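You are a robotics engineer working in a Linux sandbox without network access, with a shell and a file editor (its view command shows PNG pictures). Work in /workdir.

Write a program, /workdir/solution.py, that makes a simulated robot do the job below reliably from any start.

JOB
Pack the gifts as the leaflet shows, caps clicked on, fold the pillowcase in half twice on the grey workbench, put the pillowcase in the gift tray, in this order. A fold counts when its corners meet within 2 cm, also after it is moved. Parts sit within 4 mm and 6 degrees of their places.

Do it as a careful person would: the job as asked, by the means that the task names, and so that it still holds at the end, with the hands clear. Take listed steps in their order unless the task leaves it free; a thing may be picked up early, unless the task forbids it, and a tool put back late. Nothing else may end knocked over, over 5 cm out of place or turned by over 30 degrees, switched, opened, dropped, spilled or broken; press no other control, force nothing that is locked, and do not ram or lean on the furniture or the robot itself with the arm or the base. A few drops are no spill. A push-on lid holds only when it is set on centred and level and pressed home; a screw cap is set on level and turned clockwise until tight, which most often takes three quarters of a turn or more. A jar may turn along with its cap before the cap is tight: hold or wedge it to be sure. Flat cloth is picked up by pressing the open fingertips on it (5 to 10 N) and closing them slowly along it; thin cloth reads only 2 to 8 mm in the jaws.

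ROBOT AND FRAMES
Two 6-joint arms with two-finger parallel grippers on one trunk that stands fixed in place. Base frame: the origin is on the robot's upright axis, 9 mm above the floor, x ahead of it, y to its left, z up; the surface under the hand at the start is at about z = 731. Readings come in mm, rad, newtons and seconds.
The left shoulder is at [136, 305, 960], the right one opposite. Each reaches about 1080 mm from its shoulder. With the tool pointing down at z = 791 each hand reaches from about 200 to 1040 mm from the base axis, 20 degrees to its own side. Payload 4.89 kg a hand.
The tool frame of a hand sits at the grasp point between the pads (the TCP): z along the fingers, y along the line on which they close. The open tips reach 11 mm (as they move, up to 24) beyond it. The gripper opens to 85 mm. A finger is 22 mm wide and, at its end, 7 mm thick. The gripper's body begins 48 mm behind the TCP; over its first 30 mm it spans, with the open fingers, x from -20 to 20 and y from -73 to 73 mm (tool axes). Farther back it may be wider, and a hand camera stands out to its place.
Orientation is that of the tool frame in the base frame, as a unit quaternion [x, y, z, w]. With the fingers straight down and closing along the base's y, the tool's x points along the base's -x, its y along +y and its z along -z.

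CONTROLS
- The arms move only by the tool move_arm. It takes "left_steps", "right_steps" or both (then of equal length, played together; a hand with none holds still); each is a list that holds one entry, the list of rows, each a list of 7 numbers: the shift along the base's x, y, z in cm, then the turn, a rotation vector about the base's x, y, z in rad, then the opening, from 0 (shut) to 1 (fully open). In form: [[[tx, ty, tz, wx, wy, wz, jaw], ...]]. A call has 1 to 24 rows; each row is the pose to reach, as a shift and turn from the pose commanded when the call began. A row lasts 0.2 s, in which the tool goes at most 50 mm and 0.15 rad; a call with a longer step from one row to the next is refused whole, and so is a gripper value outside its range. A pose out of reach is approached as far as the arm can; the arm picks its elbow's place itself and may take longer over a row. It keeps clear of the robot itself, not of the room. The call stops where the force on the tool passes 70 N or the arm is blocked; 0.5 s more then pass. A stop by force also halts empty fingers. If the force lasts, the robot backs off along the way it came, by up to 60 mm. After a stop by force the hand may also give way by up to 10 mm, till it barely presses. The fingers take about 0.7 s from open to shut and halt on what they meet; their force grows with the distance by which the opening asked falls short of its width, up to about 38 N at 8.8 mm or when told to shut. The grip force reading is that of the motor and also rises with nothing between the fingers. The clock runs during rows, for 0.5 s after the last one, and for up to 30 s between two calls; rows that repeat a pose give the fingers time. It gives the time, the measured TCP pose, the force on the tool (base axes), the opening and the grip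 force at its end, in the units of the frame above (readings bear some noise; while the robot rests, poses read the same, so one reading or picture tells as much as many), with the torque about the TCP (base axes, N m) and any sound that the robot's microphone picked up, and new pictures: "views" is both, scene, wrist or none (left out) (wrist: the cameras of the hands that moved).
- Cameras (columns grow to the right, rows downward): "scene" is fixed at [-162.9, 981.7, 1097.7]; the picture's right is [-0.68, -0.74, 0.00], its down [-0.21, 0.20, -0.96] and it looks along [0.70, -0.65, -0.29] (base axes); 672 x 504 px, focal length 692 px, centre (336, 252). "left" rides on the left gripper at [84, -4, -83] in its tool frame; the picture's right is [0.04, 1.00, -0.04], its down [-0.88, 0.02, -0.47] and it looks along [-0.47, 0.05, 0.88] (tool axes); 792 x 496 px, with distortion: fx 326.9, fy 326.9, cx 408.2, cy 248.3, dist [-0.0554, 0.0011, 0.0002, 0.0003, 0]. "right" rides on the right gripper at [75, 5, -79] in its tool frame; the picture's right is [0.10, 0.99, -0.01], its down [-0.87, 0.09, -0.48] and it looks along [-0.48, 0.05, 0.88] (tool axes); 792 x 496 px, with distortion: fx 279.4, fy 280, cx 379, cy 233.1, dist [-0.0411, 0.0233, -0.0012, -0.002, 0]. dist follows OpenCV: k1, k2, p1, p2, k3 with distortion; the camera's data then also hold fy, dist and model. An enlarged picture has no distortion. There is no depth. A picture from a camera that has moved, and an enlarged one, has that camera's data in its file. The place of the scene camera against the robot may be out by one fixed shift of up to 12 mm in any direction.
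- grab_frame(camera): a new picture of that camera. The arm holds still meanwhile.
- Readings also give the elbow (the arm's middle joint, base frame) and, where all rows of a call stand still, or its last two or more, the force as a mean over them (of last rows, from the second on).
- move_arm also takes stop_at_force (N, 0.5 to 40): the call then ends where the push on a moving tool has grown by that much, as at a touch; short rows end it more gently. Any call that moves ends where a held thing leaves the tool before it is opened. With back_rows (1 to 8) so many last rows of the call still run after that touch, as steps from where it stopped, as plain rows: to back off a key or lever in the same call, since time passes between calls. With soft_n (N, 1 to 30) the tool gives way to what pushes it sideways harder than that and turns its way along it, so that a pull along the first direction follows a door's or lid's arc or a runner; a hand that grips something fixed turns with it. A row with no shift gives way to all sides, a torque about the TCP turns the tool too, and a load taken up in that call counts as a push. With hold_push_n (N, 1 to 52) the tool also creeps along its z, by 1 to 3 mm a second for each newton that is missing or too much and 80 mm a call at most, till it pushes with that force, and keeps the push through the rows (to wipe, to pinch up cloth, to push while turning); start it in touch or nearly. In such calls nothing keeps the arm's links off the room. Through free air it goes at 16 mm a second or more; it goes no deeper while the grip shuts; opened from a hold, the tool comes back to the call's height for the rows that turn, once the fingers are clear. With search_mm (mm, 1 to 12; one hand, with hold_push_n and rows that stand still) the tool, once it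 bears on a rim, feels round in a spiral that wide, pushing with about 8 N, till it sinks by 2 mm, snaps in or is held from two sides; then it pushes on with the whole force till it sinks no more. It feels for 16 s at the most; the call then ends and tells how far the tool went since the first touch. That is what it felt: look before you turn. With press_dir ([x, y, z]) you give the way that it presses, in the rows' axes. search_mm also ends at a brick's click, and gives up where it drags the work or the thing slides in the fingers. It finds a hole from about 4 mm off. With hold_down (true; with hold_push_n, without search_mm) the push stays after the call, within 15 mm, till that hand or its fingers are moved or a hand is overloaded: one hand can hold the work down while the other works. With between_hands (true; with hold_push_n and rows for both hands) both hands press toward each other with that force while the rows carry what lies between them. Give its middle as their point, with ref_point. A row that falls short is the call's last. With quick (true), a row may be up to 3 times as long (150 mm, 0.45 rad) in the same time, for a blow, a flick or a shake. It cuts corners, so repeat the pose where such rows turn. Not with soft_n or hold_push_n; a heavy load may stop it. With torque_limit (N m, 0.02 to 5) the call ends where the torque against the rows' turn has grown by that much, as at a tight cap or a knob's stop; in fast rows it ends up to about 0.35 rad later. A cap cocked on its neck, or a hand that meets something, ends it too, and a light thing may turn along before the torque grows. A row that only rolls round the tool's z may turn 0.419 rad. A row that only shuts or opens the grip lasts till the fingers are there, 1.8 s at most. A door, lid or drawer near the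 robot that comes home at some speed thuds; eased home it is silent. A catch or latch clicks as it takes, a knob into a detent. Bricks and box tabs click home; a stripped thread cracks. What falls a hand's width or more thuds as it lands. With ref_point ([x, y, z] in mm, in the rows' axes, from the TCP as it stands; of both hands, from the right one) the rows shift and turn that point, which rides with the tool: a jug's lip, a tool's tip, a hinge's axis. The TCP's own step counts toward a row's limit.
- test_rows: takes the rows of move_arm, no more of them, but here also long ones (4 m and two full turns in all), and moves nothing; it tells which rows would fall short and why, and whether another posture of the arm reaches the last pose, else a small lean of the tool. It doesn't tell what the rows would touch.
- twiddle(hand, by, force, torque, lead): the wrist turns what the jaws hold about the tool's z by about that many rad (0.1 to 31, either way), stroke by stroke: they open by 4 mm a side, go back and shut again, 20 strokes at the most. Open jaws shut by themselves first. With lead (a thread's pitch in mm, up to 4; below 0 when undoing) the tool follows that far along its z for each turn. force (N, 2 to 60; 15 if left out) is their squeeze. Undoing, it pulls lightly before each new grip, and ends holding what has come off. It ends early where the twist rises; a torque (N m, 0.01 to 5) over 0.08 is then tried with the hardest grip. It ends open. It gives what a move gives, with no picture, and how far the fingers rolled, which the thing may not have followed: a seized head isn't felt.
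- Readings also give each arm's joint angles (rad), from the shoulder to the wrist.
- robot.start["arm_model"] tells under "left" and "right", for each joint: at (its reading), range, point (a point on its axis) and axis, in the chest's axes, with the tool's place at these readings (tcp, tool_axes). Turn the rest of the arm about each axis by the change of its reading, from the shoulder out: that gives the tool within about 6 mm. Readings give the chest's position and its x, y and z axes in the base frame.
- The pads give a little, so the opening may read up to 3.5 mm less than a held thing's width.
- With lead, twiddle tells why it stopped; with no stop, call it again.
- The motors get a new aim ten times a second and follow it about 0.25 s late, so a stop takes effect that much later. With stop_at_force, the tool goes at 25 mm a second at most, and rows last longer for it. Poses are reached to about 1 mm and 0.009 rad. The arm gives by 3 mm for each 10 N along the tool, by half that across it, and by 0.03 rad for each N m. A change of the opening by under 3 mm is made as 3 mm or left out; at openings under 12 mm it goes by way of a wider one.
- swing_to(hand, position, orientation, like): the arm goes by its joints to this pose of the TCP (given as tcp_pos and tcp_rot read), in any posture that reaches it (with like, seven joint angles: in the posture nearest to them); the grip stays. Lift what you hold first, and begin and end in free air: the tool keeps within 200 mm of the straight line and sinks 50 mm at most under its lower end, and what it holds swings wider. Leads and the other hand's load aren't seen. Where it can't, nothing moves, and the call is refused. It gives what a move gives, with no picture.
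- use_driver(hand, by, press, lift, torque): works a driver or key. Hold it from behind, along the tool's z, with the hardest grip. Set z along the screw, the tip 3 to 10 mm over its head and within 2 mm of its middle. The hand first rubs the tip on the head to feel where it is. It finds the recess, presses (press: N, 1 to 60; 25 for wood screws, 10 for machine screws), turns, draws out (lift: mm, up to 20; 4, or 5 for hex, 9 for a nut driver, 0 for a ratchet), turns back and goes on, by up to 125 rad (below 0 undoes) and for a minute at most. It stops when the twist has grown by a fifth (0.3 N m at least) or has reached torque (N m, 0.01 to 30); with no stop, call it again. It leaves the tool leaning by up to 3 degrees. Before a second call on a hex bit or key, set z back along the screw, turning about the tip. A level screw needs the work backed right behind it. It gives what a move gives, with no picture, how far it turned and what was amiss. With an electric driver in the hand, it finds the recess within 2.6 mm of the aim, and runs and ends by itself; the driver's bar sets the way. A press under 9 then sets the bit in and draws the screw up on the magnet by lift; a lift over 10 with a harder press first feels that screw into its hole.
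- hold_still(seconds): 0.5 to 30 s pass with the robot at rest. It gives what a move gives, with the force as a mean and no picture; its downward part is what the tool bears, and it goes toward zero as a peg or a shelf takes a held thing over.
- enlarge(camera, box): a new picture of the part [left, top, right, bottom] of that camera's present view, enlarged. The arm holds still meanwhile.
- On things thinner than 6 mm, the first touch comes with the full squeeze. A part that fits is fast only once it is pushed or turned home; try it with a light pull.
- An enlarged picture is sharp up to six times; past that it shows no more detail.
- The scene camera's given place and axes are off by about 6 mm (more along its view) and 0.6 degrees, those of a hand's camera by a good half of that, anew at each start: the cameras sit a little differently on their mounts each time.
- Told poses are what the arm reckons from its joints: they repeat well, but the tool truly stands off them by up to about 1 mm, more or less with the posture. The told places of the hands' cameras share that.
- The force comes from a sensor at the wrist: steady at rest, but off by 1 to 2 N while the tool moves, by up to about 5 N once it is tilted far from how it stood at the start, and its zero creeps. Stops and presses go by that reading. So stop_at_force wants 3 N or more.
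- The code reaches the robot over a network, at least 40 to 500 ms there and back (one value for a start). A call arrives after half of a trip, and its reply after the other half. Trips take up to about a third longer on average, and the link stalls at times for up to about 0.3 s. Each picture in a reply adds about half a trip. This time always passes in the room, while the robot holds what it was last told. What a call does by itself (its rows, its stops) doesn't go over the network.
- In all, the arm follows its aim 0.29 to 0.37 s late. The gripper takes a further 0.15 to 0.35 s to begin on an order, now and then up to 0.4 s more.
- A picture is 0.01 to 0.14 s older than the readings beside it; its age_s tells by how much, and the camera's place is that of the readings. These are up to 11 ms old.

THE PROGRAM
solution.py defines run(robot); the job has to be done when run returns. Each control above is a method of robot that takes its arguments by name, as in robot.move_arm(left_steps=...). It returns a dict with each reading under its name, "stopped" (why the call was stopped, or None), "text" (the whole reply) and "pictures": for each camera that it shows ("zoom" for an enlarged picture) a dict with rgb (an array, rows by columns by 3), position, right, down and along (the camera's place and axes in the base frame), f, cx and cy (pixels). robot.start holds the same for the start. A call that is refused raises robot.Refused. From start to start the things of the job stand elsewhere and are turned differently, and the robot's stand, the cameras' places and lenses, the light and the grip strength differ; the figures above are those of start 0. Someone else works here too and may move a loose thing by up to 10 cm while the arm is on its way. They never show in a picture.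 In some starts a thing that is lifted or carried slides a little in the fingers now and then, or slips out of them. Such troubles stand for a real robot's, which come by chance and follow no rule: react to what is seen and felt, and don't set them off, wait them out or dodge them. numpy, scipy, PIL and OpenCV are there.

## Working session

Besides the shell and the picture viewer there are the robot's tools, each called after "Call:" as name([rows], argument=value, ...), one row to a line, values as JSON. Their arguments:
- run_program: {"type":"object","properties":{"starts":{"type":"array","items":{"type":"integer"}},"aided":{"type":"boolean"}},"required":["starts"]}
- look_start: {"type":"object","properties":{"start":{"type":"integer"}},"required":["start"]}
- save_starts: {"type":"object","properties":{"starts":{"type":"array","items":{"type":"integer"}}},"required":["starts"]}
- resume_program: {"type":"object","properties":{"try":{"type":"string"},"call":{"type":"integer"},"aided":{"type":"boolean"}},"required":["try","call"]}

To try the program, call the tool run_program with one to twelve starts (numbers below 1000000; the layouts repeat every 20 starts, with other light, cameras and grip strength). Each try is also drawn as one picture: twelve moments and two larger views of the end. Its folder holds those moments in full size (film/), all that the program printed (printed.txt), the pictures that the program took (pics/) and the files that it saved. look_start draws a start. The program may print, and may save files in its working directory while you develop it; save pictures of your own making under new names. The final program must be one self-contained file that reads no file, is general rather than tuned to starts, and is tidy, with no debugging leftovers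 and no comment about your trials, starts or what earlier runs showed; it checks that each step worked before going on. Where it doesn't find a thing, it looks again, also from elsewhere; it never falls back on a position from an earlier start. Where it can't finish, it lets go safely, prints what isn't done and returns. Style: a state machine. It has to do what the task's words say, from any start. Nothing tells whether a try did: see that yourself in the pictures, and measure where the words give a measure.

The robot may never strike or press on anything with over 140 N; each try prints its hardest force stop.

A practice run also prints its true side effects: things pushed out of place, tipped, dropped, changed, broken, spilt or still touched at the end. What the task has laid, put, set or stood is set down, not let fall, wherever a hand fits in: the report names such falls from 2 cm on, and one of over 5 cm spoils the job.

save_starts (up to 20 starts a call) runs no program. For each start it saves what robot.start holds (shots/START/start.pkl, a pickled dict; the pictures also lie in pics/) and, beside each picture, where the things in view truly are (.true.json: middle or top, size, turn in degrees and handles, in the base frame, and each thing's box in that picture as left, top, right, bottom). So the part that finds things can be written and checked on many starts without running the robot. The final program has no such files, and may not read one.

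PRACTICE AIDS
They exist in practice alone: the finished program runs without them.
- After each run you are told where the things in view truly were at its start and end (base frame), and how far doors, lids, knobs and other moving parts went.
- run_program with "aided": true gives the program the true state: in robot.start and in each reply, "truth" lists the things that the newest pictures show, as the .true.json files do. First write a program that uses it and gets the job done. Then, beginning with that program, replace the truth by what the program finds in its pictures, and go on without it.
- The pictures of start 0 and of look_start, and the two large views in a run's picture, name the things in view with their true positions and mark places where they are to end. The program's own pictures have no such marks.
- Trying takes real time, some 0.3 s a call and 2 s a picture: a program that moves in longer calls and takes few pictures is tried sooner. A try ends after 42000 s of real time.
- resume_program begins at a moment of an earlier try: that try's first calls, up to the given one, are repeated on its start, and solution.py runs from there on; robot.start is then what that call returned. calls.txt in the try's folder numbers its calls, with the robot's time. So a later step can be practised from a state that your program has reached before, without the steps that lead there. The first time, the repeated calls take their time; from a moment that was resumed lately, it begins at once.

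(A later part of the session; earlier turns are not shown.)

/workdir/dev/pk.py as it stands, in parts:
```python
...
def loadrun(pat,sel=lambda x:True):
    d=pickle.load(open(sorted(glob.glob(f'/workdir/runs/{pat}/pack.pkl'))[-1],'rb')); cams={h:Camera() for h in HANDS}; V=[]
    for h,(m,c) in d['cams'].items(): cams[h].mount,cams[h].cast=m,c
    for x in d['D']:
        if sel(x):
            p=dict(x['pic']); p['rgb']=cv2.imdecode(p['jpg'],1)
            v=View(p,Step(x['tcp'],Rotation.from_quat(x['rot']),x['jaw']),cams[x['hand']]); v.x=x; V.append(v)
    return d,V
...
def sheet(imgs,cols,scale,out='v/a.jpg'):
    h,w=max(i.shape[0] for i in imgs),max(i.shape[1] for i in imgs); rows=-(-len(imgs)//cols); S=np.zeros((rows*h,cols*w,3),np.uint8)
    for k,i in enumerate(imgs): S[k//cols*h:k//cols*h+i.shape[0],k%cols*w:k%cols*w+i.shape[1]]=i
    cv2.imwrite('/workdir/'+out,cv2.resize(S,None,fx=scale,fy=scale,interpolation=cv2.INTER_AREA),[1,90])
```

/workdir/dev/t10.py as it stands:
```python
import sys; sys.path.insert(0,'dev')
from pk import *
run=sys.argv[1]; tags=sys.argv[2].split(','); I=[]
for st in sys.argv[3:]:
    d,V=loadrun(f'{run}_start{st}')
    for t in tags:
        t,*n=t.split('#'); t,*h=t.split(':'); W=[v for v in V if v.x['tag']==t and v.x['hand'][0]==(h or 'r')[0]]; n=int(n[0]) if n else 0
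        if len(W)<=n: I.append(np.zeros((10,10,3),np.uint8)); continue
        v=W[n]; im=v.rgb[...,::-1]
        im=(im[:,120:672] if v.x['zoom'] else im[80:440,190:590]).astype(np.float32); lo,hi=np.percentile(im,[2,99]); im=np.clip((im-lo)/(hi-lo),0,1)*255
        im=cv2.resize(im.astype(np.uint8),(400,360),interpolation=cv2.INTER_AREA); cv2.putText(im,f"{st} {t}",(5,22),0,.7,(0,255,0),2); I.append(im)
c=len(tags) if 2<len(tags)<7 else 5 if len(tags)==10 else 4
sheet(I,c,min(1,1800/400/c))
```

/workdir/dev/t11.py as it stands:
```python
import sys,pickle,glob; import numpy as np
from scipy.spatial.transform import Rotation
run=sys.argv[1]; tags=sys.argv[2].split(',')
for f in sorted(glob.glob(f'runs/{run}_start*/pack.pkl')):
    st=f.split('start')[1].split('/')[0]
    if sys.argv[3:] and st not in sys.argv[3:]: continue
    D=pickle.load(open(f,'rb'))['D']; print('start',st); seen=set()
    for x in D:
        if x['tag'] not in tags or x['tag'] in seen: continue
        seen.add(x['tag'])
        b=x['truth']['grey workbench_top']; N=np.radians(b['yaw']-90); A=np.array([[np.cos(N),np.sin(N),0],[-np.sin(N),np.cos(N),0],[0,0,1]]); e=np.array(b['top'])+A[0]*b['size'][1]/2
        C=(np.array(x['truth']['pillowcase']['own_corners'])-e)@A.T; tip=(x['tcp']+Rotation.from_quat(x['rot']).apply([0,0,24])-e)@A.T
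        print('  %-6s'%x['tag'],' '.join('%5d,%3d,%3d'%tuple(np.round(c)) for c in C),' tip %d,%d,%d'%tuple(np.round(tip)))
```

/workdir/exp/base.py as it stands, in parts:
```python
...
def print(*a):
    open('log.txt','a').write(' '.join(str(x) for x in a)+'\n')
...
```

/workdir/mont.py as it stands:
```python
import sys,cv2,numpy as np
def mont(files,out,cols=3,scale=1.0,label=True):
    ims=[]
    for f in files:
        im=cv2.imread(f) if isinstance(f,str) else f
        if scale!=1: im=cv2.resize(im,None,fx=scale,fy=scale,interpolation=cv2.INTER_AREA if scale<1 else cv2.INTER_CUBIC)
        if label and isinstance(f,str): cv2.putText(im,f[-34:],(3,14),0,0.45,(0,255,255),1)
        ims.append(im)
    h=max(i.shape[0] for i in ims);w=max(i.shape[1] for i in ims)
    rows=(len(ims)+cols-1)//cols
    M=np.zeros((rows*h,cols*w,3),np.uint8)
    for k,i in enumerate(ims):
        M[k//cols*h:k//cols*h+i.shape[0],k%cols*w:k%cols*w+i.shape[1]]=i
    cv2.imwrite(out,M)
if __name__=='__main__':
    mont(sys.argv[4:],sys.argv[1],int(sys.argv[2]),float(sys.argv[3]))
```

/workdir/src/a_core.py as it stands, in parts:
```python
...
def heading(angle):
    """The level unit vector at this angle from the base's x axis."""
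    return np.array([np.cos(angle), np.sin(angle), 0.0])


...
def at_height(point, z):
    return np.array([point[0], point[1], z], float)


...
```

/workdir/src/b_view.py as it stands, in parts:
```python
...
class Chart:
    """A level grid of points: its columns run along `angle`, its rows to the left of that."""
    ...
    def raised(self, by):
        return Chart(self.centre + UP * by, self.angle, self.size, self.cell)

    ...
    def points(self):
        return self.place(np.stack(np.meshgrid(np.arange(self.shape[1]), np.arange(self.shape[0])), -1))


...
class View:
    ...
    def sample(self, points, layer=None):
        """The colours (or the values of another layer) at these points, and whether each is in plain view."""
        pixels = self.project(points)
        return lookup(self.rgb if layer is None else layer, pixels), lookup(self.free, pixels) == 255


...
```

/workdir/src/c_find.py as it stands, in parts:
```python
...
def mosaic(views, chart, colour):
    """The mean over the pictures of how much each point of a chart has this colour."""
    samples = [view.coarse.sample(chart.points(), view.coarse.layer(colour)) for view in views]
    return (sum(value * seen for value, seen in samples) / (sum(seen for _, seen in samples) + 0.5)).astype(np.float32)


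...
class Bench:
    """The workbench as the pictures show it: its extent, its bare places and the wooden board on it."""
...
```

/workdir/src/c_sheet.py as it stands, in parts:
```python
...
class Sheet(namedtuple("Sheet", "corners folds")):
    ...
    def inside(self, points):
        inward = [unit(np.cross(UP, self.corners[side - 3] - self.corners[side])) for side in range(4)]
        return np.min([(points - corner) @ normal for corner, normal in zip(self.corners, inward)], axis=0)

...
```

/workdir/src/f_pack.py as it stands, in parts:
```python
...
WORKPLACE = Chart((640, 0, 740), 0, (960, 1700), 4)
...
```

```bash
cd /workdir && cat src/f_pack.py
```

```text
# ---------------------------------------------------------------- the state machine

class State(Enum):
    SURVEY = auto()
    FIND_TRAY = auto()
    CHOOSE_PART = auto()
    SEARCH_PARTS = auto()
    FIND_PART = auto()
    TAKE_PART = auto()
    SET_DOWN = auto()
    SEAT_PART = auto()
    PRESS_CAP = auto()
    CHECK_PART = auto()
    RECOVER_PART = auto()
    FIND_CLOTH = auto()
    FOLD_ONCE = auto()
    FOLD_TWICE = auto()
    LAY_IN_TRAY = auto()
    CHECK_TRAY = auto()
    RECOVER_CLOTH = auto()
    GIVE_UP = auto()
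    WITHDRAW = auto()
    END = auto()


WORKPLACE = Chart((640, 0, 740), 0, (960, 1700), 4)
SURVEY_POSES = ((430, 300, 1100, 0, -0.25), (560, 480, 1080, -1.57, 0.1), (420, 330, 980, 0, 0.1), (580, 260, 1080, 1.57, -0.45))
STANDING_TRAY = np.array([10, 10, 0.001, 10, 0.001])        # a tray of known size can only shift and turn on the bench
CAPPED = {LID: (JAR, 36.0), CAP: (MIST, 83.0)}          # what each cap closes, and how far above its foot
ENTRY = {OIL: 19.0, JAR: 19.0, MIST: 19.0, LID: 9.0, CAP: 21.0}          # how far a part sinks from the rim to its seat


class Packing:
    """The states that find the gifts and their caps and pack them."""

    def __init__(self, robot):
        self.rig = Rig(robot)
        self.eyes = Eyes(self.rig)
        self.bench = self.tray = None
        self.tray_in_doubt = False
        self.slots = {}             # the hole of each gift
        self.parts = {}             # each part as it was last seen
        self.packed = set()
        self.clicked = set()
        self.kind = self.transfer = self.held = None

    @property
    def level(self):
        return self.tray.centre[2]

    def others(self, kind):
        return [part for part in self.parts.values() if part.kind is not kind]

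    def planner(self, without=None):
        return Planner(self.rig, self.bench, self.tray, self.others(without))

    def nearest_hand(self, point):
        return min(HANDS, key=lambda hand: level_distance(point, self.rig.arms[hand].base))

    def go(self, hand, pose):
        """Takes an empty hand to a pose, once the other one is out of the way."""
        for idle in set(HANDS) - {hand}:
            rest = self.planner().rest(idle)
            if np.linalg.norm(self.rig.aim[idle].pos - rest.pos) > 20:
                self.rig.travel({idle: rest}, self.level + CRUISE)
        self.rig.travel({hand: pose}, self.level + CRUISE)

    def look_round(self, point, radius=None, distance=300.0, turns=(-1.3, 0.0, 1.3)):
        """Pictures of a point from several sides: whole ones, and enlarged ones if a radius is given."""
        hand = self.nearest_hand(point)
        whole, close = [], []
        for pose in self.planner().lookouts(hand, point, turns, distance):
            self.go(hand, pose)
            whole.append(self.eyes.look(hand))
            if radius:
                close.append(self.eyes.closeup(hand, point, radius))
        return (whole, close) if len(whole) > 1 else ([], [])

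    def look_over_bench(self):
        views = []
        for x, y, z, yaw, pitch in SURVEY_POSES:
            self.rig.travel({hand: Step(np.array([x, side * y, z], float), pointing_down(side * yaw, pitch), FULL_OPEN)
                             for hand, side in zip(HANDS, (1, -1))}, 960)
            views += [self.eyes.look(hand) for hand in HANDS]
        return views

    def spot_parts(self, views, kinds):
        for kind in kinds:
            self.parts.pop(kind, None)
        for kind in sorted(kinds, key=(MIST, JAR, OIL, LID, CAP).index):
            part, score = spot_part(views, Part(kind, self.tray.scale, np.zeros(3), UP), self.bench.chart, self.bench,
                                    [self.tray, *self.parts.values()])
            if score > 0:
                self.parts[kind] = part

    def seat(self, kind):
        """A part as it is to sit in the tray."""
        gift, height = CAPPED.get(kind, (kind, 0.0))
        return Part(kind, self.tray.scale, None, UP).resting(self.tray.point(HOLE_ROW, self.slots[gift] * HOLE_PITCH, TRAY_FLOOR + height))

    def survey(self):
        """Calibrates the cameras, and finds the bench, the tray and roughly the parts."""
        views = self.look_over_bench()
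        cameras = list(self.eyes.cameras.values())
        calibrate(views, cameras, WORKPLACE)
        for camera in cameras:
            balance([view for view in views if view.camera is camera], camera, Chart((720, 0, 740), 0, (440, 1000), 8))
        self.bench = Bench(views, WORKPLACE)
        self.tray, _ = fit_tray(views, spot_tray(views, WORKPLACE))
        near, close = self.look_round(self.tray.point(HOLE_ROW, 0, INSERT_TOP), 105, 340)
        if len(self.bench.board):
            views += self.look_round(np.median(self.bench.board, axis=0), distance=360)[0]
        calibrate(views + near, cameras, WORKPLACE)
        self.tray, self.slots = read_holes(close, fit_tray(near, self.tray)[0])
        self.bench = Bench(views + near, WORKPLACE.raised(self.level - WORKPLACE.centre[2]))
        self.spot_parts(views, GIFTS + CAPS)
        return State.CHOOSE_PART

    def place_tray(self, tray):
        self.tray = tray
        self.parts.update({kind: self.seat(kind) for kind in self.packed})

    def find_tray(self):
        """Sees whether the tray still stands where it did, and finds it anew if not."""
        tray, support = fit_tray(self.look_round(self.tray.point(40, 0, 0), distance=380)[0], self.tray,
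                                 [self.parts[kind] for kind in self.packed], STANDING_TRAY)
        if support < 0.35:
            views = self.look_over_bench()
            self.place_tray(fit_tray(views, spot_tray(views, self.bench.chart)._replace(scale=tray.scale), (), STANDING_TRAY)[0])
            self.bench = Bench(views, self.bench.chart)
            return State.FIND_TRAY
        self.place_tray(tray)
        self.tray_in_doubt = False
        return State.CHOOSE_PART

    def choose_part(self):
        """The leaflet's order: the three gifts, then the two caps."""
        self.kind = next((kind for kind in GIFTS + CAPS if kind not in self.packed), None)
        if self.kind is None:
            return State.FIND_CLOTH
        return State.FIND_PART if self.kind in self.parts else State.SEARCH_PARTS

    def search_parts(self):
        self.spot_parts(self.look_over_bench(), set(GIFTS + CAPS) - self.packed)
        return State.CHOOSE_PART

    def find_part(self):
        """Looks closely where the part was last seen, and round about if it is not there."""
        last = self.parts[self.kind]
        whole, close = self.look_round(last.middle, last.height / 2 + 40)
        if not whole:
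            return State.SEARCH_PARTS
        others, place = [self.tray, *self.others(self.kind)], at_height(last.middle, self.level)
        part, score = spot_part(close, last, Chart(place, 0, (130, 130), 2.5), self.bench, others, thorough=True)
        if score < 0.5 or level_distance(part.middle, last.middle) > 35:
            self.parts[self.kind], score = spot_part(whole, last, Chart(place, 0, (330, 330), 3), self.bench, others, thorough=True)
            if score < 0.35 or level_distance(self.parts[self.kind].middle, last.middle) < 10:
                return State.SEARCH_PARTS
            return State.FIND_PART
        if self.kind in CAPS:
            part = right_way_up(close, part)
        self.parts[self.kind] = part._replace(axis=UP) if part.tilt < 0.07 else part
        return State.TAKE_PART

    def take_part(self):
        """Makes sure from above that the part is still there, grips it and lifts it."""
        rig, part = self.rig, self.parts[self.kind]
        planner = self.planner(self.kind)
        score, hand, take, put, target = transfer = planner.next_move(part, self.seat(self.kind))
        if score < -3:
            raise Trouble(f"no hand fits round the {self.kind.name}")
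        self.transfer = transfer
        back = way_back(take, part, 10)
        self.go(hand, take._replace(pos=take.pos + back))
        views = [self.eyes.closeup(hand, part.middle, part.height / 2 + 30)]
        seen, support = confirm_part(views, part, [self.tray, *self.others(self.kind)])
        if support < 0.4:
            return State.FIND_PART
        take = take._replace(pos=take.pos + seen.middle - part.middle)
        rig.move(hand, take.pos + back)
        if rig.move(hand, take.pos, stride=5, stop_at_force=5):
            if np.linalg.norm(rig.measured(hand).pos - take.pos) > 4:
                raise Trouble(f"the fingers met something on their way to the {self.kind.name}")
            rig.shift([hand], UP * 1.5)
        rig.move(hand, jaw=0.0)
        if not -5 < rig.opening(hand) - 2 * part.radius < 3:
            rig.move(hand, jaw=take.jaw)
            raise Trouble(f"the {self.kind.name} is not squarely in the jaws")
        grasp = rig.measured(hand)
        self.held = seen.moved(grasp, TOOL)
        self.held = self.held._replace(middle=self.held.middle * (1, 0, 1), axis=unit(self.held.axis * (1, 0, 1)))
        rig.shift([hand], UP * (planner.around.highest_between(grasp.pos, put.pos) + 25 - seen.lowest))
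        return State.SEAT_PART if self.tray.covers(target.middle) else State.SET_DOWN

    def carry(self, pose):
        """Takes the held part to a pose at its present height, and makes sure that it is still in the jaws."""
        hand = self.transfer.hand
        self.rig.travel({hand: pose._replace(jaw=0.0)}, self.rig.aim[hand].pos[2], stride=25)
        if self.rig.opening(hand) < 5:
            raise Slipped(f"the {self.kind.name} slipped out of the fingers")

    def release(self, jaw):
        """Opens the jaws and draws them off the part."""
        hand = self.transfer.hand
        pose = self.rig.measured(hand)
        self.parts[self.kind], self.held = self.held.moved(TOOL, pose), None
        self.rig.move(hand, jaw=jaw)
        self.rig.shift([hand], way_back(pose, self.parts[self.kind], 25), stride=25)

    def set_down(self):
        """Sets the part down on the bench, where the next grip can take it."""
        _, hand, _, put, target = self.transfer
        self.carry(put._replace(pos=put.pos + UP * 22))
        if not self.rig.move(hand, put.pos - UP * 25, stride=2, stop_at_force=4):
            raise Trouble(f"the {self.kind.name} did not reach the bench")
        self.release(put.jaw)
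        self.parts[self.kind] = target
        if self.tray_in_doubt:
            return State.FIND_TRAY
        return State.TAKE_PART if put.rot.apply(UP)[2] < -0.99 and target.standing else State.FIND_PART

    def see_seat(self, hand):
        """Corrects the tray's place by a close look at the held part's hole, or at the gift that it closes."""
        mark = self.tray.hole(self.slots[self.kind], self.kind) if self.kind in GIFTS else self.seat(CAPPED[self.kind][0])
        seen, support = confirm_part([self.eyes.closeup(hand, mark.at(0.7 * mark.height), mark.radius + 25)], mark,
                                     [self.tray, self.held.moved(TOOL, self.rig.measured(hand)),
                                      *(self.parts[kind] for kind in self.packed - {mark.kind})])
        if support < 0.45:
            self.tray_in_doubt = True
            raise Trouble(f"the seat of the {self.kind.name} is not where it was")
        self.place_tray(self.tray._replace(centre=at_height(self.tray.centre + seen.middle - mark.middle, self.level)))

    def see_held(self, hand):
        """Sees how the part sits between the fingers."""
        pose = self.rig.measured(hand)
        part = self.held.moved(TOOL, pose)
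        part, support = fit_held(self.eyes.closeup(hand, part.middle, part.height / 2 + 20), part, pose)
        if support > 0.35:
            self.held = part.moved(pose, TOOL)

    def seat_part(self):
        """Lowers a gift into its hole, or a cap on to its gift."""
        rig, (_, hand, _, put, _) = self.rig, self.transfer
        above = put._replace(pos=at_height(put.pos, rig.aim[hand].pos[2]))
        aside = above._replace(pos=above.pos - put.rot.apply([40, 0, 0]))
        self.carry(aside if rig.margin({hand: aside}) > 5 else above)
        self.see_seat(hand)
        self.see_held(hand)
        seat, entry = self.seat(self.kind), ENTRY[self.kind] * self.tray.scale
        rot = put.rot * Rotation.align_vectors(UP, -self.held.axis)[0] if self.held.tilt < np.pi - 0.05 else put.rot
        home = seat.at(0) - rot.apply(self.held.at(0))
        self.carry(Step(home + UP * (entry + 10), rot, 0.0))
        rig.sounds.clear()
        rig.move(hand, home - UP * 8, stride=2, stop_at_force=5)
        if rig.measured(hand).pos[2] - home[2] > 0.7 * entry:
            rig.play({hand: [rig.aim[hand]] * 4}, hold_push_n=9, search_mm=4)
        if rig.measured(hand).pos[2] - home[2] > 0.75 * entry:
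            self.tray_in_doubt = True
            raise Trouble(f"the {self.kind.name} does not go home")
        if self.kind in CAPS:
            rig.play({hand: [rig.aim[hand]] * 5}, hold_push_n=12)
        self.release(put.jaw)
        return State.PRESS_CAP if self.kind in CAPS else State.CHECK_PART

    def press_cap(self):
        """Presses on the middle of the cap with the shut fingertips till it clicks."""
        rig, (_, hand, _, put, _) = self.rig, self.transfer
        cap = self.parts[self.kind]
        top = cap.at(cap.height) + UP * TIP
        rig.travel({hand: Step(top + UP * 15, put.rot, 0.0)}, rig.aim[hand].pos[2])
        rig.move(hand, top - UP * 15, stride=3, stop_at_force=5)
        for push in (25, 40, 52):
            rig.play({hand: [rig.aim[hand]] * 7}, hold_push_n=push)
            if any("snap" in sound or "click" in sound for sound in rig.sounds):
                self.clicked.add(self.kind)
                break
        rig.shift([hand], UP * 80, stride=20)
        return State.CHECK_PART

    def check_part(self):
        """Sees whether the part sits level and fully down in its place; a cap must also have clicked."""
        seat = self.seat(self.kind)
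        _, close = self.look_round(seat.middle, seat.height / 2 + 30, turns=(-1.0, 0.6))
        hiding = [self.tray, *(self.parts[kind] for kind in self.packed if level_distance(self.parts[kind].middle, seat.middle) > 5)]
        part, support = fit_part(close, confirm_part(close, seat, hiding)[0], hiding)
        self.parts[self.kind] = part
        if support < 0.45:
            return State.FIND_PART
        if part.tilt > 0.1 or part.middle[2] - seat.middle[2] > 3.5 or self.kind in set(CAPS) - self.clicked:
            return State.TAKE_PART
        self.packed.add(self.kind)
        self.place_tray(self.tray._replace(centre=at_height(self.tray.centre + part.middle - seat.middle, self.level)))
        return State.CHOOSE_PART

    def recover_part(self):
        """Lifts the hand clear. A part that it still holds is stood on the bench; a lost one is looked for below it."""
        if self.transfer is None:
            return State.CHOOSE_PART if self.slots else State.SURVEY
        rig, hand = self.rig, self.transfer.hand
        rig.move(hand, at_height(rig.aim[hand].pos, max(rig.aim[hand].pos[2], self.level + CRUISE + 30)), stride=20)
        if self.held and rig.opening(hand) < 5:
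            self.parts[self.kind], self.held = self.held.resting(at_height(rig.aim[hand].pos, self.level)), None
        if not self.held:
            return State.CHOOSE_PART
        self.transfer = self.planner(self.kind).putting_away(hand, self.held)
        return State.SET_DOWN
```

```bash
cd /workdir && ls runs | tail -4 && sed -n '/\[26\]/,/\[30\]/p' runs/053_start2/log.txt | cut -c1-260; python3 dev/t11.py 053 t1,t2,g2,h1,l0,l1 0 7 8; python3 dev/t10.py 053 t1:l,g2:l,g2:r,l0:l,l1:l 0 7 8
```

```text
053_start0
053_start2
053_start7
053_start8
  [26] t=59.3 real=136  l:[285.9, 104.4, 774.0] F[0.5, 2.3, -1.6] T[-0.28, -0.09, -0.24] o70.3 g0.0 r:[267.4, -48.1, 782.2] F[0.7, -0.1, -1.9] T[-0.01, -0.11, -0.03] o70.3 g0.1  {'right hand out of reach, approached as far as the arm can': "row 4 (row 4: the a
  [27] t=63.0 real=143  l:[324.1, 99.0, 777.1] F[0.2, 2.3, -2.4] T[-0.29, -0.19, -0.24] o70.8 g0.1 r:[305.0, -53.6, 776.6] F[0.4, -0.1, -1.9] T[-0.01, -0.14, -0.03] o70.3 g0.2  
  [28] t=65.5 real=152  l:[294.0, 103.0, 761.3] F[0.3, 2.1, -1.5] T[-0.26, -0.11, -0.21] o2.8 g8.3 r:[275.0, -49.4, 762.5] F[1.9, -0.5, 1.4] T[0.02, -0.07, -0.01] o2.8 g24.1  
CL j3/3 10,1 5,13
  [31] t=68.6 real=164  l:[299.5, 102.5, 889.8] F[0.1, 1.5, -1.8] T[-0.21, -0.13, -0.14] o2.8 g8.2 r:[280.3, -50.4, 890.7] F[0.5, -0.3, -1.4] T[0.03, -0.07, -0.03] o2.8 g24.1  
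  [34] t=73.2 real=185  l:[498.6, 82.8, 813.6] F[1.1, -2.0, 0.3] T[0.21, 0.1, -0.1] o2.8 g8.0 r:[480.0, -69.4, 814.2] F[-1.0, -0.1, 0.7] T[0.03, -0.2, 0.02] o2.8 g23.7  
  [37] t=75.5 real=198  l:[498.5, 84.0, 783.6] F[0.8, -2.1, 0.5] T[0.16, 0.06, -0.09] o2.8 g7.8 r:[479.4, -69.2, 784.1] F[-0.7, 0.3, 1.2] T[0.02, -0.14, 0.03] o2.8 g23.9  
  [38] t=77.2 real=207 {'stop_at_force': 6} l:[499.0, 83.3, 770.1] F[0.9, -2.4, 0.5] T[0.18, 0.1, -0.08] o2.8 g7.7 r:[480.7, -68.9, 771.5] F[0.1, 0.5, 3.3] T[0.04, -0.17, 0.01] o2.8 g24.1  
CL te-0.60 far-201,-5 0,0 -1,0
  [40] t=80.9 real=219  l:[455.4, 89.0, 873.1] F[0.5, -0.2, -0.5] T[0.02, 0.08, -0.01] o27.7 g0.1 r:[436.8, -64.4, 873.7] F[-0.2, -0.3, -0.1] T[0.04, -0.03, -0.01] o27.7 g0.1  
CL f2 111,168,17 -25,4,2 0,-5,2 G213
  [43] t=85.0 real=223  l:[499.4, 42.5, 932.3] F[0.4, -0.2, 0.2] T[0.02, 0.06, -0.02] o0.0 g19.0 r:[406.1, -58.2, 932.9] F[0.0, -0.5, -0.3] T[0.09, 0.0, -0.01] o0.0 g19.6  
  [46] t=87.3 real=225  l:[499.1, 42.7, 813.0] F[0.2, -0.3, 0.3] T[0.03, 0.01, 0.0] o0.0 g19.9 r:[405.6, -58.7, 813.1] F[0.2, 0.1, 0.0] T[-0.01, 0.02, 0.0] o0.0 g19.6  
  [47] t=89.0 real=228  l:[499.8, 42.7, 772.6] F[0.6, -0.1, -0.1] T[0.01, 0.07, 0.0] o0.0 g19.5 r:[405.6, -58.6, 773.2] F[-0.1, -0.2, 0.5] T[0.04, -0.01, -0.01] o0.0 g19.3  
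  [48] t=91.1 real=234 {'hold_push_n': 3} l:[499.0, 42.4, 767.2] F[0.4, 0.2, 1.4] T[-0.02, 0.04, -0.01] o0.0 g19.4 r:[405.8, -58.6, 769.9] F[-0.2, -0.1, 1.1] T[0.03, -0.01, 0.0] o0.0 g20.1  
  [49] t=96.6 real=254 {'hold_push_n': 3} l:[335.7, 80.2, 766.5] F[1.7, -0.5, 5.6] T[-0.02, 0.02, -0.02] o0.0 g19.3 r:[437.3, -11.9, 768.1] F[0.1, -0.1, 0.6] T[0.0, -0.01, -0.02] o0.0 g19.8  
  [52] t=98.9 real=261  l:[335.1, 80.7, 834.5] F[0.1, 0.3, -0.5] T[-0.06, 0.0, 0.0] o0.0 g19.0 r:[436.7, -11.5, 838.3] F[-0.4, -0.4, -0.1] T[0.05, -0.06, -0.03] o0.0 g19.6  
CL tu -166,109,18 0,-27,9 5,0,0 G215
  [55] t=103.8 real=265  l:[286.3, 104.1, 813.8] F[0.4, 2.3, -1.4] T[-0.27, -0.09, -0.24] o70.3 g0.1 r:[271.0, -18.4, 813.2] F[0.1, -0.1, -0.8] T[-0.01, -0.07, 0.0] o70.0 g0.0  
  [56] t=106.6 real=269  l:[315.5, 100.4, 746.8] F[0.4, 2.0, -1.8] T[-0.25, -0.11, -0.22] o70.3 g0.0 r:[300.2, -22.1, 746.1] F[-0.1, -0.1, -1.3] T[-0.01, -0.13, -0.02] o70.0 g0.0  
  [57] t=109.3 real=276  l:[324.7, 99.1, 777.2] F[0.0, 1.9, -1.8] T[-0.25, -0.16, -0.21] o70.3 g0.1 r:[309.5, -22.9, 776.3] F[0.1, -0.1, -1.5] T[-0.02, -0.13, -0.04] o70.0 g0.1  
  [58] t=112.4 real=289  l:[294.2, 103.1, 761.0] F[0.8, 2.1, -1.5] T[-0.26, -0.06, -0.2] o8.7 g24.3 r:[279.2, -19.1, 762.8] F[1.7, -0.6, 3.5] T[-0.01, -0.23, -0.06] o3.6 g23.7  
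CL j9/4 -16,17 10,26 -16,23
  [61] t=116.8 real=311  l:[396.2, 90.7, 997.8] F[0.1, 2.1, -2.0] T[-0.29, -0.16, -0.21] o8.7 g23.6 r:[381.0, -31.8, 996.7] F[0.8, 0.7, -2.0] T[-0.1, -0.06, -0.1] o2.5 g23.5  
  [62] t=121.9 real=332  l:[493.0, -368.5, 966.0] F[-0.4, 1.3, -0.4] T[-0.19, -0.07, -0.06] o8.7 g23.9 r:[478.4, -490.5, 965.2] F[0.2, -0.2, -0.9] T[0.01, -0.03, -0.01] o2.5 g23.7  
CL 0.35 -0.1 m9
  [65] t=126.5 real=353  l:[377.5, -354.1, 801.0] F[0.4, -0.2, 0.2] T[0.03, 0.07, 0.02] o8.7 g23.8 r:[362.1, -476.7, 801.1] F[-0.1, 0.2, 0.6] T[-0.02, -0.05, 0.0] o2.5 g23.7  
  [66] t=128.5 real=363 {'stop_at_force': 8} l:[361.1, -352.6, 778.6] F[0.9, -0.3, 0.6] T[0.03, 0.12, 0.03] o8.7 g23.8 r:[346.0, -474.7, 778.3] F[0.4, -0.3, 0.4] T[0.03, 0.02, -0.02] o2.5 g23.8  
  [68] t=131.4 real=371  l:[361.3, -352.5, 866.7] F[0.1, -0.2, -0.1] T[0.02, 0.02, 0.0] o27.7 g0.1 r:[345.8, -474.4, 866.6] F[-0.5, -0.3, -0.4] T[0.05, -0.07, -0.03] o27.7 g0.1  
CL tray -129,-59,-8 2,102,-4 -26,206,-4 G285
CL x0.96 z46
start 0
  t1        27, -2,  7    24,  6, -2    28,  5, -1    27,  3,  6  tip -29,31,5
  t2        28, -4,  4    24,  5, -5    28,  4, -5    28,  2,  3  tip -28,30,73
  g2        20, -4, 32    14,  8, 22    18,  8, 27    19,  7, 29  tip 1,11,8
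  h1      -233,259,231  -236,272,221  -234,271,227  -234,270,229  tip -246,274,204
  l0       -89,259, 46   -88,271, 36   -87,270, 43   -88,269, 45  tip -93,274,17
  l1       -61,262,  9   -63,269,  5   -60,270,  7   -61,270,  9  tip -93,274,105
start 7
  t1        27,-108,  7    22,-95,  0    27,-95,  1    28,-114,  1  tip -29,-78,5
  t2        28,-107,  4    22,-95, -1    27,-95,  0    28,-113,  0  tip -29,-78,74
  g2        20,-104, 32    13,-91, 20    18,-92, 27    21,-109, 30  tip 1,-97,9
  h1      -230,268,222  -241,279,212  -234,280,217  -230,262,219  tip -255,275,205
  l0       -81,268, 48   -81,280, 35   -80,281, 42   -79,263, 47  tip -86,275,18
  l1       -43,268, 10   -54,279,  5   -49,280,  7   -44,262,  6  tip -84,275,104
start 8
  t1        19,-78,  3    16,-57,  1    20,-54,  4    11,-88,  0  tip -29,-37,4
  t2        19,-78,  1    15,-57,  1    20,-54,  2    11,-89,  0  tip -28,-37,72
  g2        14,-77, 24     8,-54, 13    13,-52, 19    11,-85, 11  tip 1,-57,7
  h1      -238,256,224  -243,278,212  -240,282,220  -241,247,213  tip -249,276,205
  l0       -93,255, 42   -94,278, 29   -93,281, 37   -92,247, 31  tip -97,276,20
  l1       -66,256,  6   -71,278,  4   -70,280,  6   -72,247,  4  tip -96,276,102
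```

View /workdir/v/a.jpg

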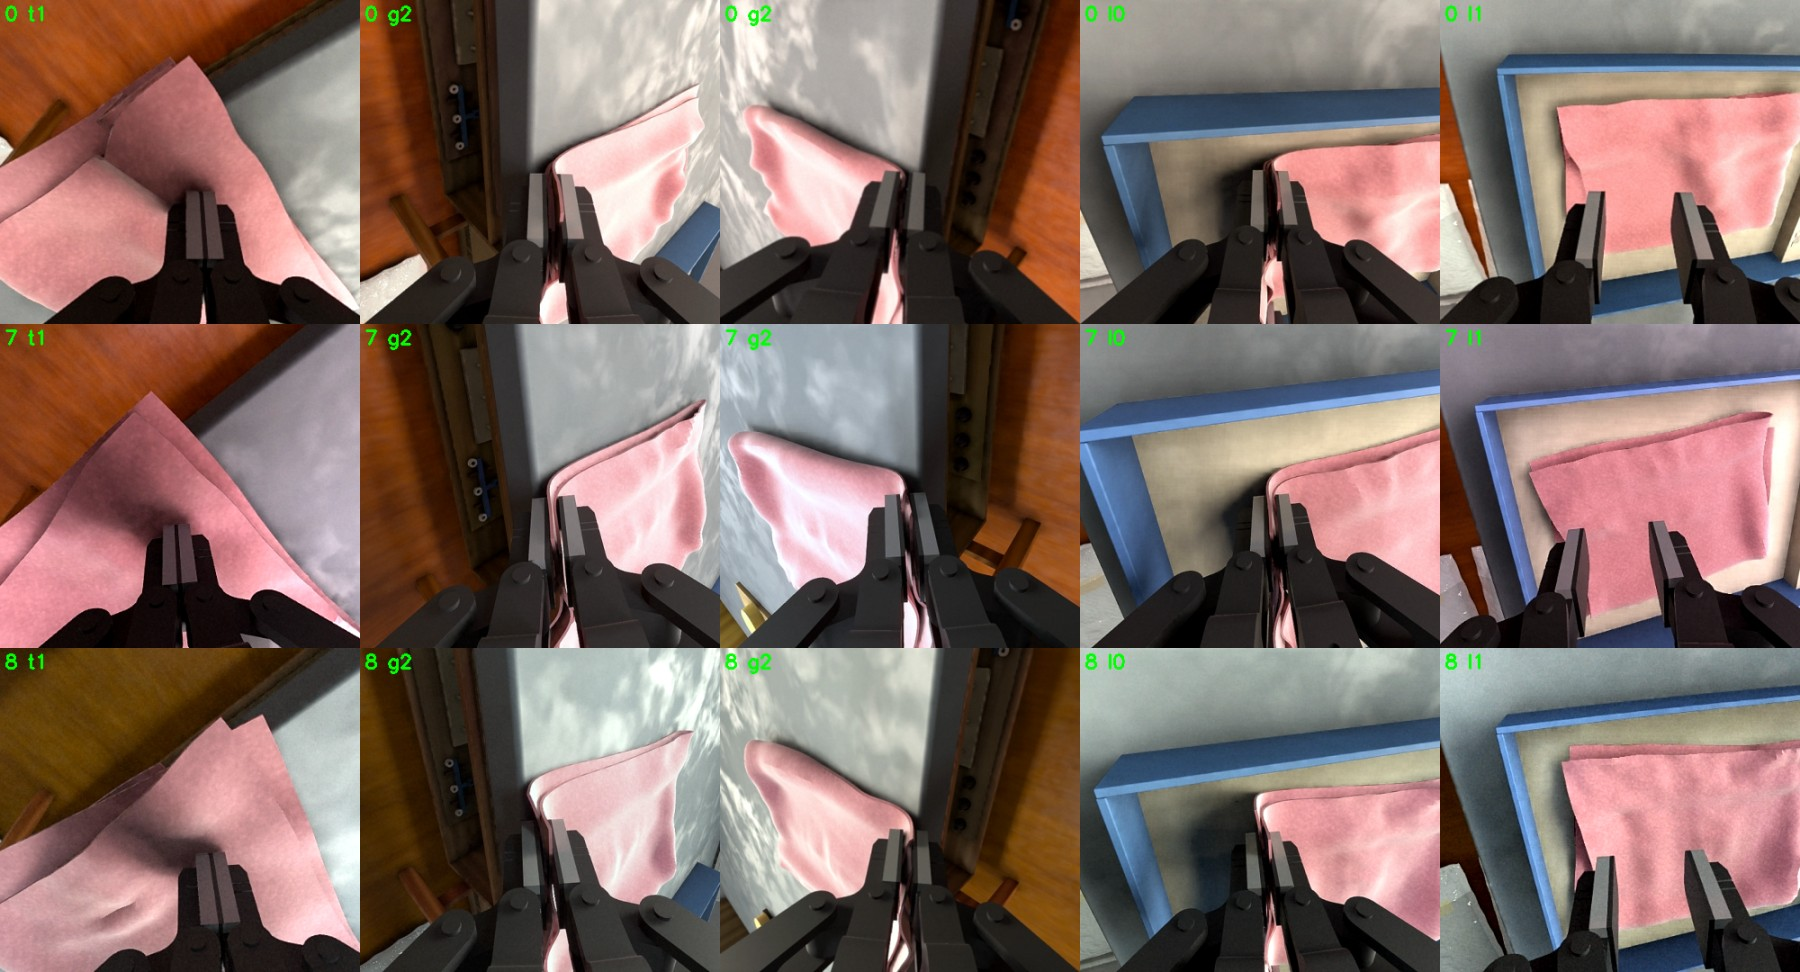

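```bash
cd /workdir && cat dev/h_job.py dev/x1.py; ls -d runs/*/pack.pkl | sed 's/_start.*//' | uniq -c | tr '\n' ' '; cat dev/t1.py dev/t2.py
```

```text
import pickle,traceback,os
LIMIT=7000; SKIP=False
def ticket():
    for k in range(99):
        try: os.mkdir('/tmp/ticket/%d'%k); return k
        except FileExistsError: pass
def pts(Q): return ' '.join('%d,%d'%(round(q[0]),round(q[1])) for q in Q)
class Dev(Job):
    def __init__(s,robot):
        s.spy=Spy(robot); super().__init__(s.spy); s.D=[]; s.tag='start'; s.i=ticket(); view=s.eyes.view; s.last=''
        def keep(hand,p):
            m=s.rig.measured(hand); q=dict(p); q['jpg']=cv2.imencode('.jpg',q.pop('rgb'),[1,97,cv2.IMWRITE_JPEG_SAMPLING_FACTOR,cv2.IMWRITE_JPEG_SAMPLING_FACTOR_444])[1]
            s.D.append(dict(tag=s.tag,kind=s.kind and s.kind.name,n=s.spy.n,hand=hand,pic=q,tcp=m.pos,rot=m.rot.as_quat(),jaw=m.jaw,truth=dict(s.spy.truth),zoom=p.get('dist') is None,tray=s.tray and tuple(s.tray),
                            sheet=s.sheet and tuple(s.sheet),parts={k.name:(v.middle,v.axis) for k,v in s.parts.items() if v},held=s.held and (s.held.middle,s.held.axis)))
            return view(hand,p)
        s.eyes.view=keep
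        for st in State:
            if hasattr(s,st.name.lower()): setattr(s,st.name.lower(),s.wrapped(st,getattr(s,st.name.lower())))
        def err(p):
            t=s.spy.truth.get(p.kind.name)
            if p.height<1: return 'hole'
            return '%s e%s t%.0f/%s'%(p.kind.name,p.middle-t['centre'],np.degrees(p.tilt),t['tilt']) if t else '%s at %s tilt %.0f'%(p.kind.name,p.middle,np.degrees(p.tilt))
        s.err=err
        for n in ('spot_part','confirm_part','fit_held'): s.watch(n,lambda r,n=n:log('TR  ',n[:4],(err(r[0]) if r[0] else 'none')+' sc %.2f'%r[1]))
        s.watch('fit_tray',lambda r:(log('FT',r[0].centre,'%.2f'%r[1]),s.tag=='LAY_IN_TRAY' and log('CL t%.2f/%.0f'%(r[1],level_distance(r[0].centre,s.tray.centre)))))
        def sup(r): s.sup=r[1]; log('FS',r[0].centre,'%.2f d%.0f'%(r[1],r[0].distortion))
        s.watch('fit_sheet',sup); s.watch('fit_corners',sup); s.watch('find_sheet',s.report)
    def watch(s,name,show):
        f=globals()[name]
        def g(*a,**k):
            r=f(*a,**k); show(r); return r
        globals()[name]=g
    def gap(s):
        C=s.spy.corners(); return np.linalg.norm(C[:,None]-C[None],axis=2).max()
    def report(s,sh):
        text='s%.2f d%.0f %.0fx%.0f'%(s.sup,sh.distortion,*sh.size)
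        if 'pillowcase' in s.spy.truth:
            C=s.spy.corners(); A=np.array([-heading(sh.angle),heading(sh.angle+np.pi/2)]).T
            if sh.folds==0: text='e'+pts([(sh.centre-C.mean(0))@A])
            if sh.folds==1: text=pts((C[:2]-C[:1:-1])@A)
            if sh.folds==2: text='%s G%.0f (%s)'%(pts((C[:3]-C[3])@A),s.gap(),text); log('ST',s.tag,pts((sh.corners-C[3])@A),'|',pts((C[:3]-C[3])@A),'%.1f'%np.degrees(wrap(sh.angle-s.place.angle-np.pi)))
        if sh.folds<2 or s.tag.startswith('CHECK'): log('CL',s.tag[-4:],text)
    def wrapped(s,st,f):
        def g():
            s.tag=st.name; log('TR',st.name,s.kind and s.kind.name,'n',s.spy.n)
            try: new=f()
            except Trouble as e: log('TR TROUBLE',e); s.kind or log('CL TROUBLE',st.name,str(e)[:60]); raise
            if st is State.TAKE_PART and s.transfer: log('TR   plan %.1f'%s.transfer.score,s.transfer.hand,s.transfer.target.middle)
            if st is State.CHECK_PART: log('TR   ->',new.name,s.err(s.parts[s.kind]),len(s.clicked))
            return new
        return g
    def hang(s):
        log('CL j%.0f/%.0f'%(s.rig.opening('right'),s.rig.opening('left'))+(' %s %s'%([v[1] for v in s.fold.pinch.values()],s.fold.drape[3:]) if s.tag=='LAY_IN_TRAY' else '').replace(' [0, 0]','').replace(' (0.5, 0.35)',''))
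        super().hang()
    def spot_parts(s,*a):
        if not SKIP: super().spot_parts(*a)
    def place_tray(s,tray):
        if SKIP: s.tray=tray
        else: super().place_tray(tray)
    def choose_part(s):
        if SKIP: s.packed=set(GIFTS+CAPS); log('CL x%.2f'%s.tray.scale)
        return super().choose_part()
def run(robot):
    s=Dev(robot)
    try: s.work()
    except Exception: log('TR EXC',traceback.format_exc()); log('CL EXC',traceback.format_exc()[-200:].replace('\n',' '))
    finally:
        import resource; log('RSS',resource.getrusage(0).ru_maxrss//1024,'cpu',time.process_time())
        pickle.dump(dict(D=s.D,truth=s.spy.truth,cams={h:(c.mount,c.cast) for h,c in s.eyes.cameras.items()}),open('pack.pkl','wb'))
SKIP=True
class Dev(Dev):
    squared=0
    def check_folds(s):
        r=super().check_folds(); s.squared+=1
        return State.SQUARE_UP if s.squared<2 and (s.i%2 or s.gap()>19) else r
      2 runs/029       3 runs/030       8 runs/031      10 runs/032      10 runs/033      12 runs/035      12 runs/036      12 runs/037      12 runs/038      12 runs/039      12 runs/040      12 runs/041       8 runs/042      12 runs/043      12 runs/044      12 runs/045      12 runs/046      12 runs/048       2 runs/049       2 runs/050       4 runs/051       6 runs/052       4 runs/053 import pickle,sys,glob,numpy as np
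np.set_printoptions(precision=0,suppress=True,linewidth=200)
for st in (1,13,0,8):
  for r in ('038','039','040'):
    D=pickle.load(open(f'runs/{r}_start{st}/pack.pkl','rb'))['D']; out=[]
    for d in D:
        if d['tag'] in('strip0','pleat'):
            C=np.array(d['truth']['pillowcase']['own_corners'])
            if d['tag']=='strip0': u=(C[0]+C[3]-C[1]-C[2]); u/=np.linalg.norm(u); v=np.cross([0,0,1],u); A=np.array([u,v]).T; C0=C
            out+=[d['tag'],(C[0]-C[3])@A,(C[1]-C[2])@A, ((C-C0)@A).ravel() if d['tag']=='pleat' else '']
    print(st,r,*out)
from pk import *
import time
def both(V,g):
    s,a=fit_sheet(V,g); s,b=fit_corners(V,s); return s,round(a*100)+b
imgs=[]
for k in range(10):
    d,V=loadrun(f'032_start{k}',lambda x:x['tag'] in('survey','flat','strip','folded0'))
    T=lambda tag:[v for v in V if v.x['tag']==tag]; own=lambda v:np.array(v.x['truth']['pillowcase']['own_corners'])
    lev=T('flat')[0].x['tray'][0][2]; zt=d['truth']['grey workbench_top']['top'][2]; t0=time.time()
    g=spot_sheet(V[:8],WORKPLACE.raised(lev-740),0,np.radians(np.arange(-90,90,3))); s0,sup0=both(V[:8],g)
    C=own(T('flat')[0]); a=bearing(C[2]+C[3]-C[0]-C[1]); A=np.array([heading(a),heading(a+np.pi/2)]).T
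    s1,sup1=both(T('flat'),s0); o1=fit_sheet.last
    print(k,'dz%.1f'%(lev-zt),'survey',(s0.centre-C.mean(0))@A,'%.2f s%.2f'%(np.degrees(s0.angle-a),sup0),'flat',(s1.centre-C.mean(0))@A,'%.2f s%.2f d%.1f'%(np.degrees(s1.angle-a),sup1,s1.distortion),np.linalg.norm(s1.corners-np.roll(s1.corners,-1,0),axis=1).round(),end=' | ')
    C=own(T('strip')[0]); u=unit(C[0]+C[3]-C[1]-C[2]); v=np.cross(UP,u); m=at_height(C.mean(0),lev)
    g=spot_sheet(T('strip'),Chart(m+v*100,bearing(v),(500,600),4),1,np.radians(np.arange(-30,31,3))); s2,sup2=both(T('strip'),g); o2=fit_sheet.last
    print('strip',(s2.middle(2)-m)@np.array([u,v]).T,'%.2f s%.2f d%.1f'%(np.degrees(wrap(bearing(s2.corners[3]-s2.corners[2])-bearing(u))),sup2,s2.distortion),np.linalg.norm(s2.corners-np.roll(s2.corners,-1,0),axis=1).round(),end=' | ')
    C=own(T('folded0')[0]); t=T('folded0')[0].x['t']; m=at_height((C[2]+C[3])/2,lev); A=np.array([heading(t),heading(t+np.pi/2)])
    g=spot_sheet(T('folded0'),Chart(m+(70,-100)@A,t,(400,400),3),2,np.radians(np.arange(-30,31,3))); s3,sup3=both(T('folded0'),g); o3=fit_sheet.last
    print('f2',((s3.corners-m)@A.T).round().ravel(),'s%.2f d%.1f'%(sup3,s3.distortion),'%.1fs'%(time.time()-t0))
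    if k in(0,4,6,8): imgs+=[draw(T('flat')[0],o1),draw(T('strip')[0],o2),draw(T('strip')[1],o2),draw(T('folded0')[0],o3)]
sheet(imgs,4,.62)
```

```bash
cd /workdir && ls -d runs/045* runs/046* | tr '\n' ' '; cat > dev/t12.py <<'EOF'
from pk import *
imgs=[]
for f in sorted(glob.glob('/workdir/runs/046_start*')):
    d,V=loadrun(f.split('/')[-1],lambda x:x['tag']=='FIND_CLOTH')
    if not V: continue
    lev=V[0].x['tray'][0][2]; b=d['truth']['grey workbench_top']; N=np.radians(b['yaw']-90); e=np.array(b['top'])+heading(N)*400
    ch=Chart(at_height(e,lev),N+np.pi/2,(1000,240),2); S=[v.sample(ch.points()) for v in V[:8]]
    im=(sum(c*s[...,None].astype(float) for c,s in S)/(sum(s for c,s in S)[...,None]+1e-3)).astype(np.uint8)[...,::-1].copy()
    B=Bench(V[:8],WORKPLACE.raised(lev-740)); print(f[-8:],[round(B.inside(e+heading(N+np.pi/2)*v)) for v in (-400,-200,0,200,400)])
    imgs+=[im,cv2.cvtColor((mosaic(V[:8],ch,grey)*255).astype(np.uint8),cv2.COLOR_GRAY2BGR)]
sheet(imgs,4,.9)
EOF
cd dev && python3 t12.py
```

```text
runs/045_start0 runs/045_start1 runs/045_start11 runs/045_start13 runs/045_start14 runs/045_start15 runs/045_start17 runs/045_start19 runs/045_start3 runs/045_start4 runs/045_start5 runs/045_start8 runs/046_start0 runs/046_start1 runs/046_start11 runs/046_start13 runs/046_start14 runs/046_start15 runs/046_start17 runs/046_start19 runs/046_start3 runs/046_start4 runs/046_start5 runs/046_start8 Traceback (most recent call last):
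  File "/workdir/dev/t12.py", line 11, in <module>
    sheet(imgs,4,.9)
    ~~~~~^^^^^^^^^^^
  File "/workdir/dev/pk.py", line 20, in sheet
    h,w=max(i.shape[0] for i in imgs),max(i.shape[1] for i in imgs); rows=-(-len(imgs)//cols); S=np.zeros((rows*h,cols*w,3),np.uint8)
        ~~~^^^^^^^^^^^^^^^^^^^^^^^^^^
ValueError: max() iterable argument is empty
```

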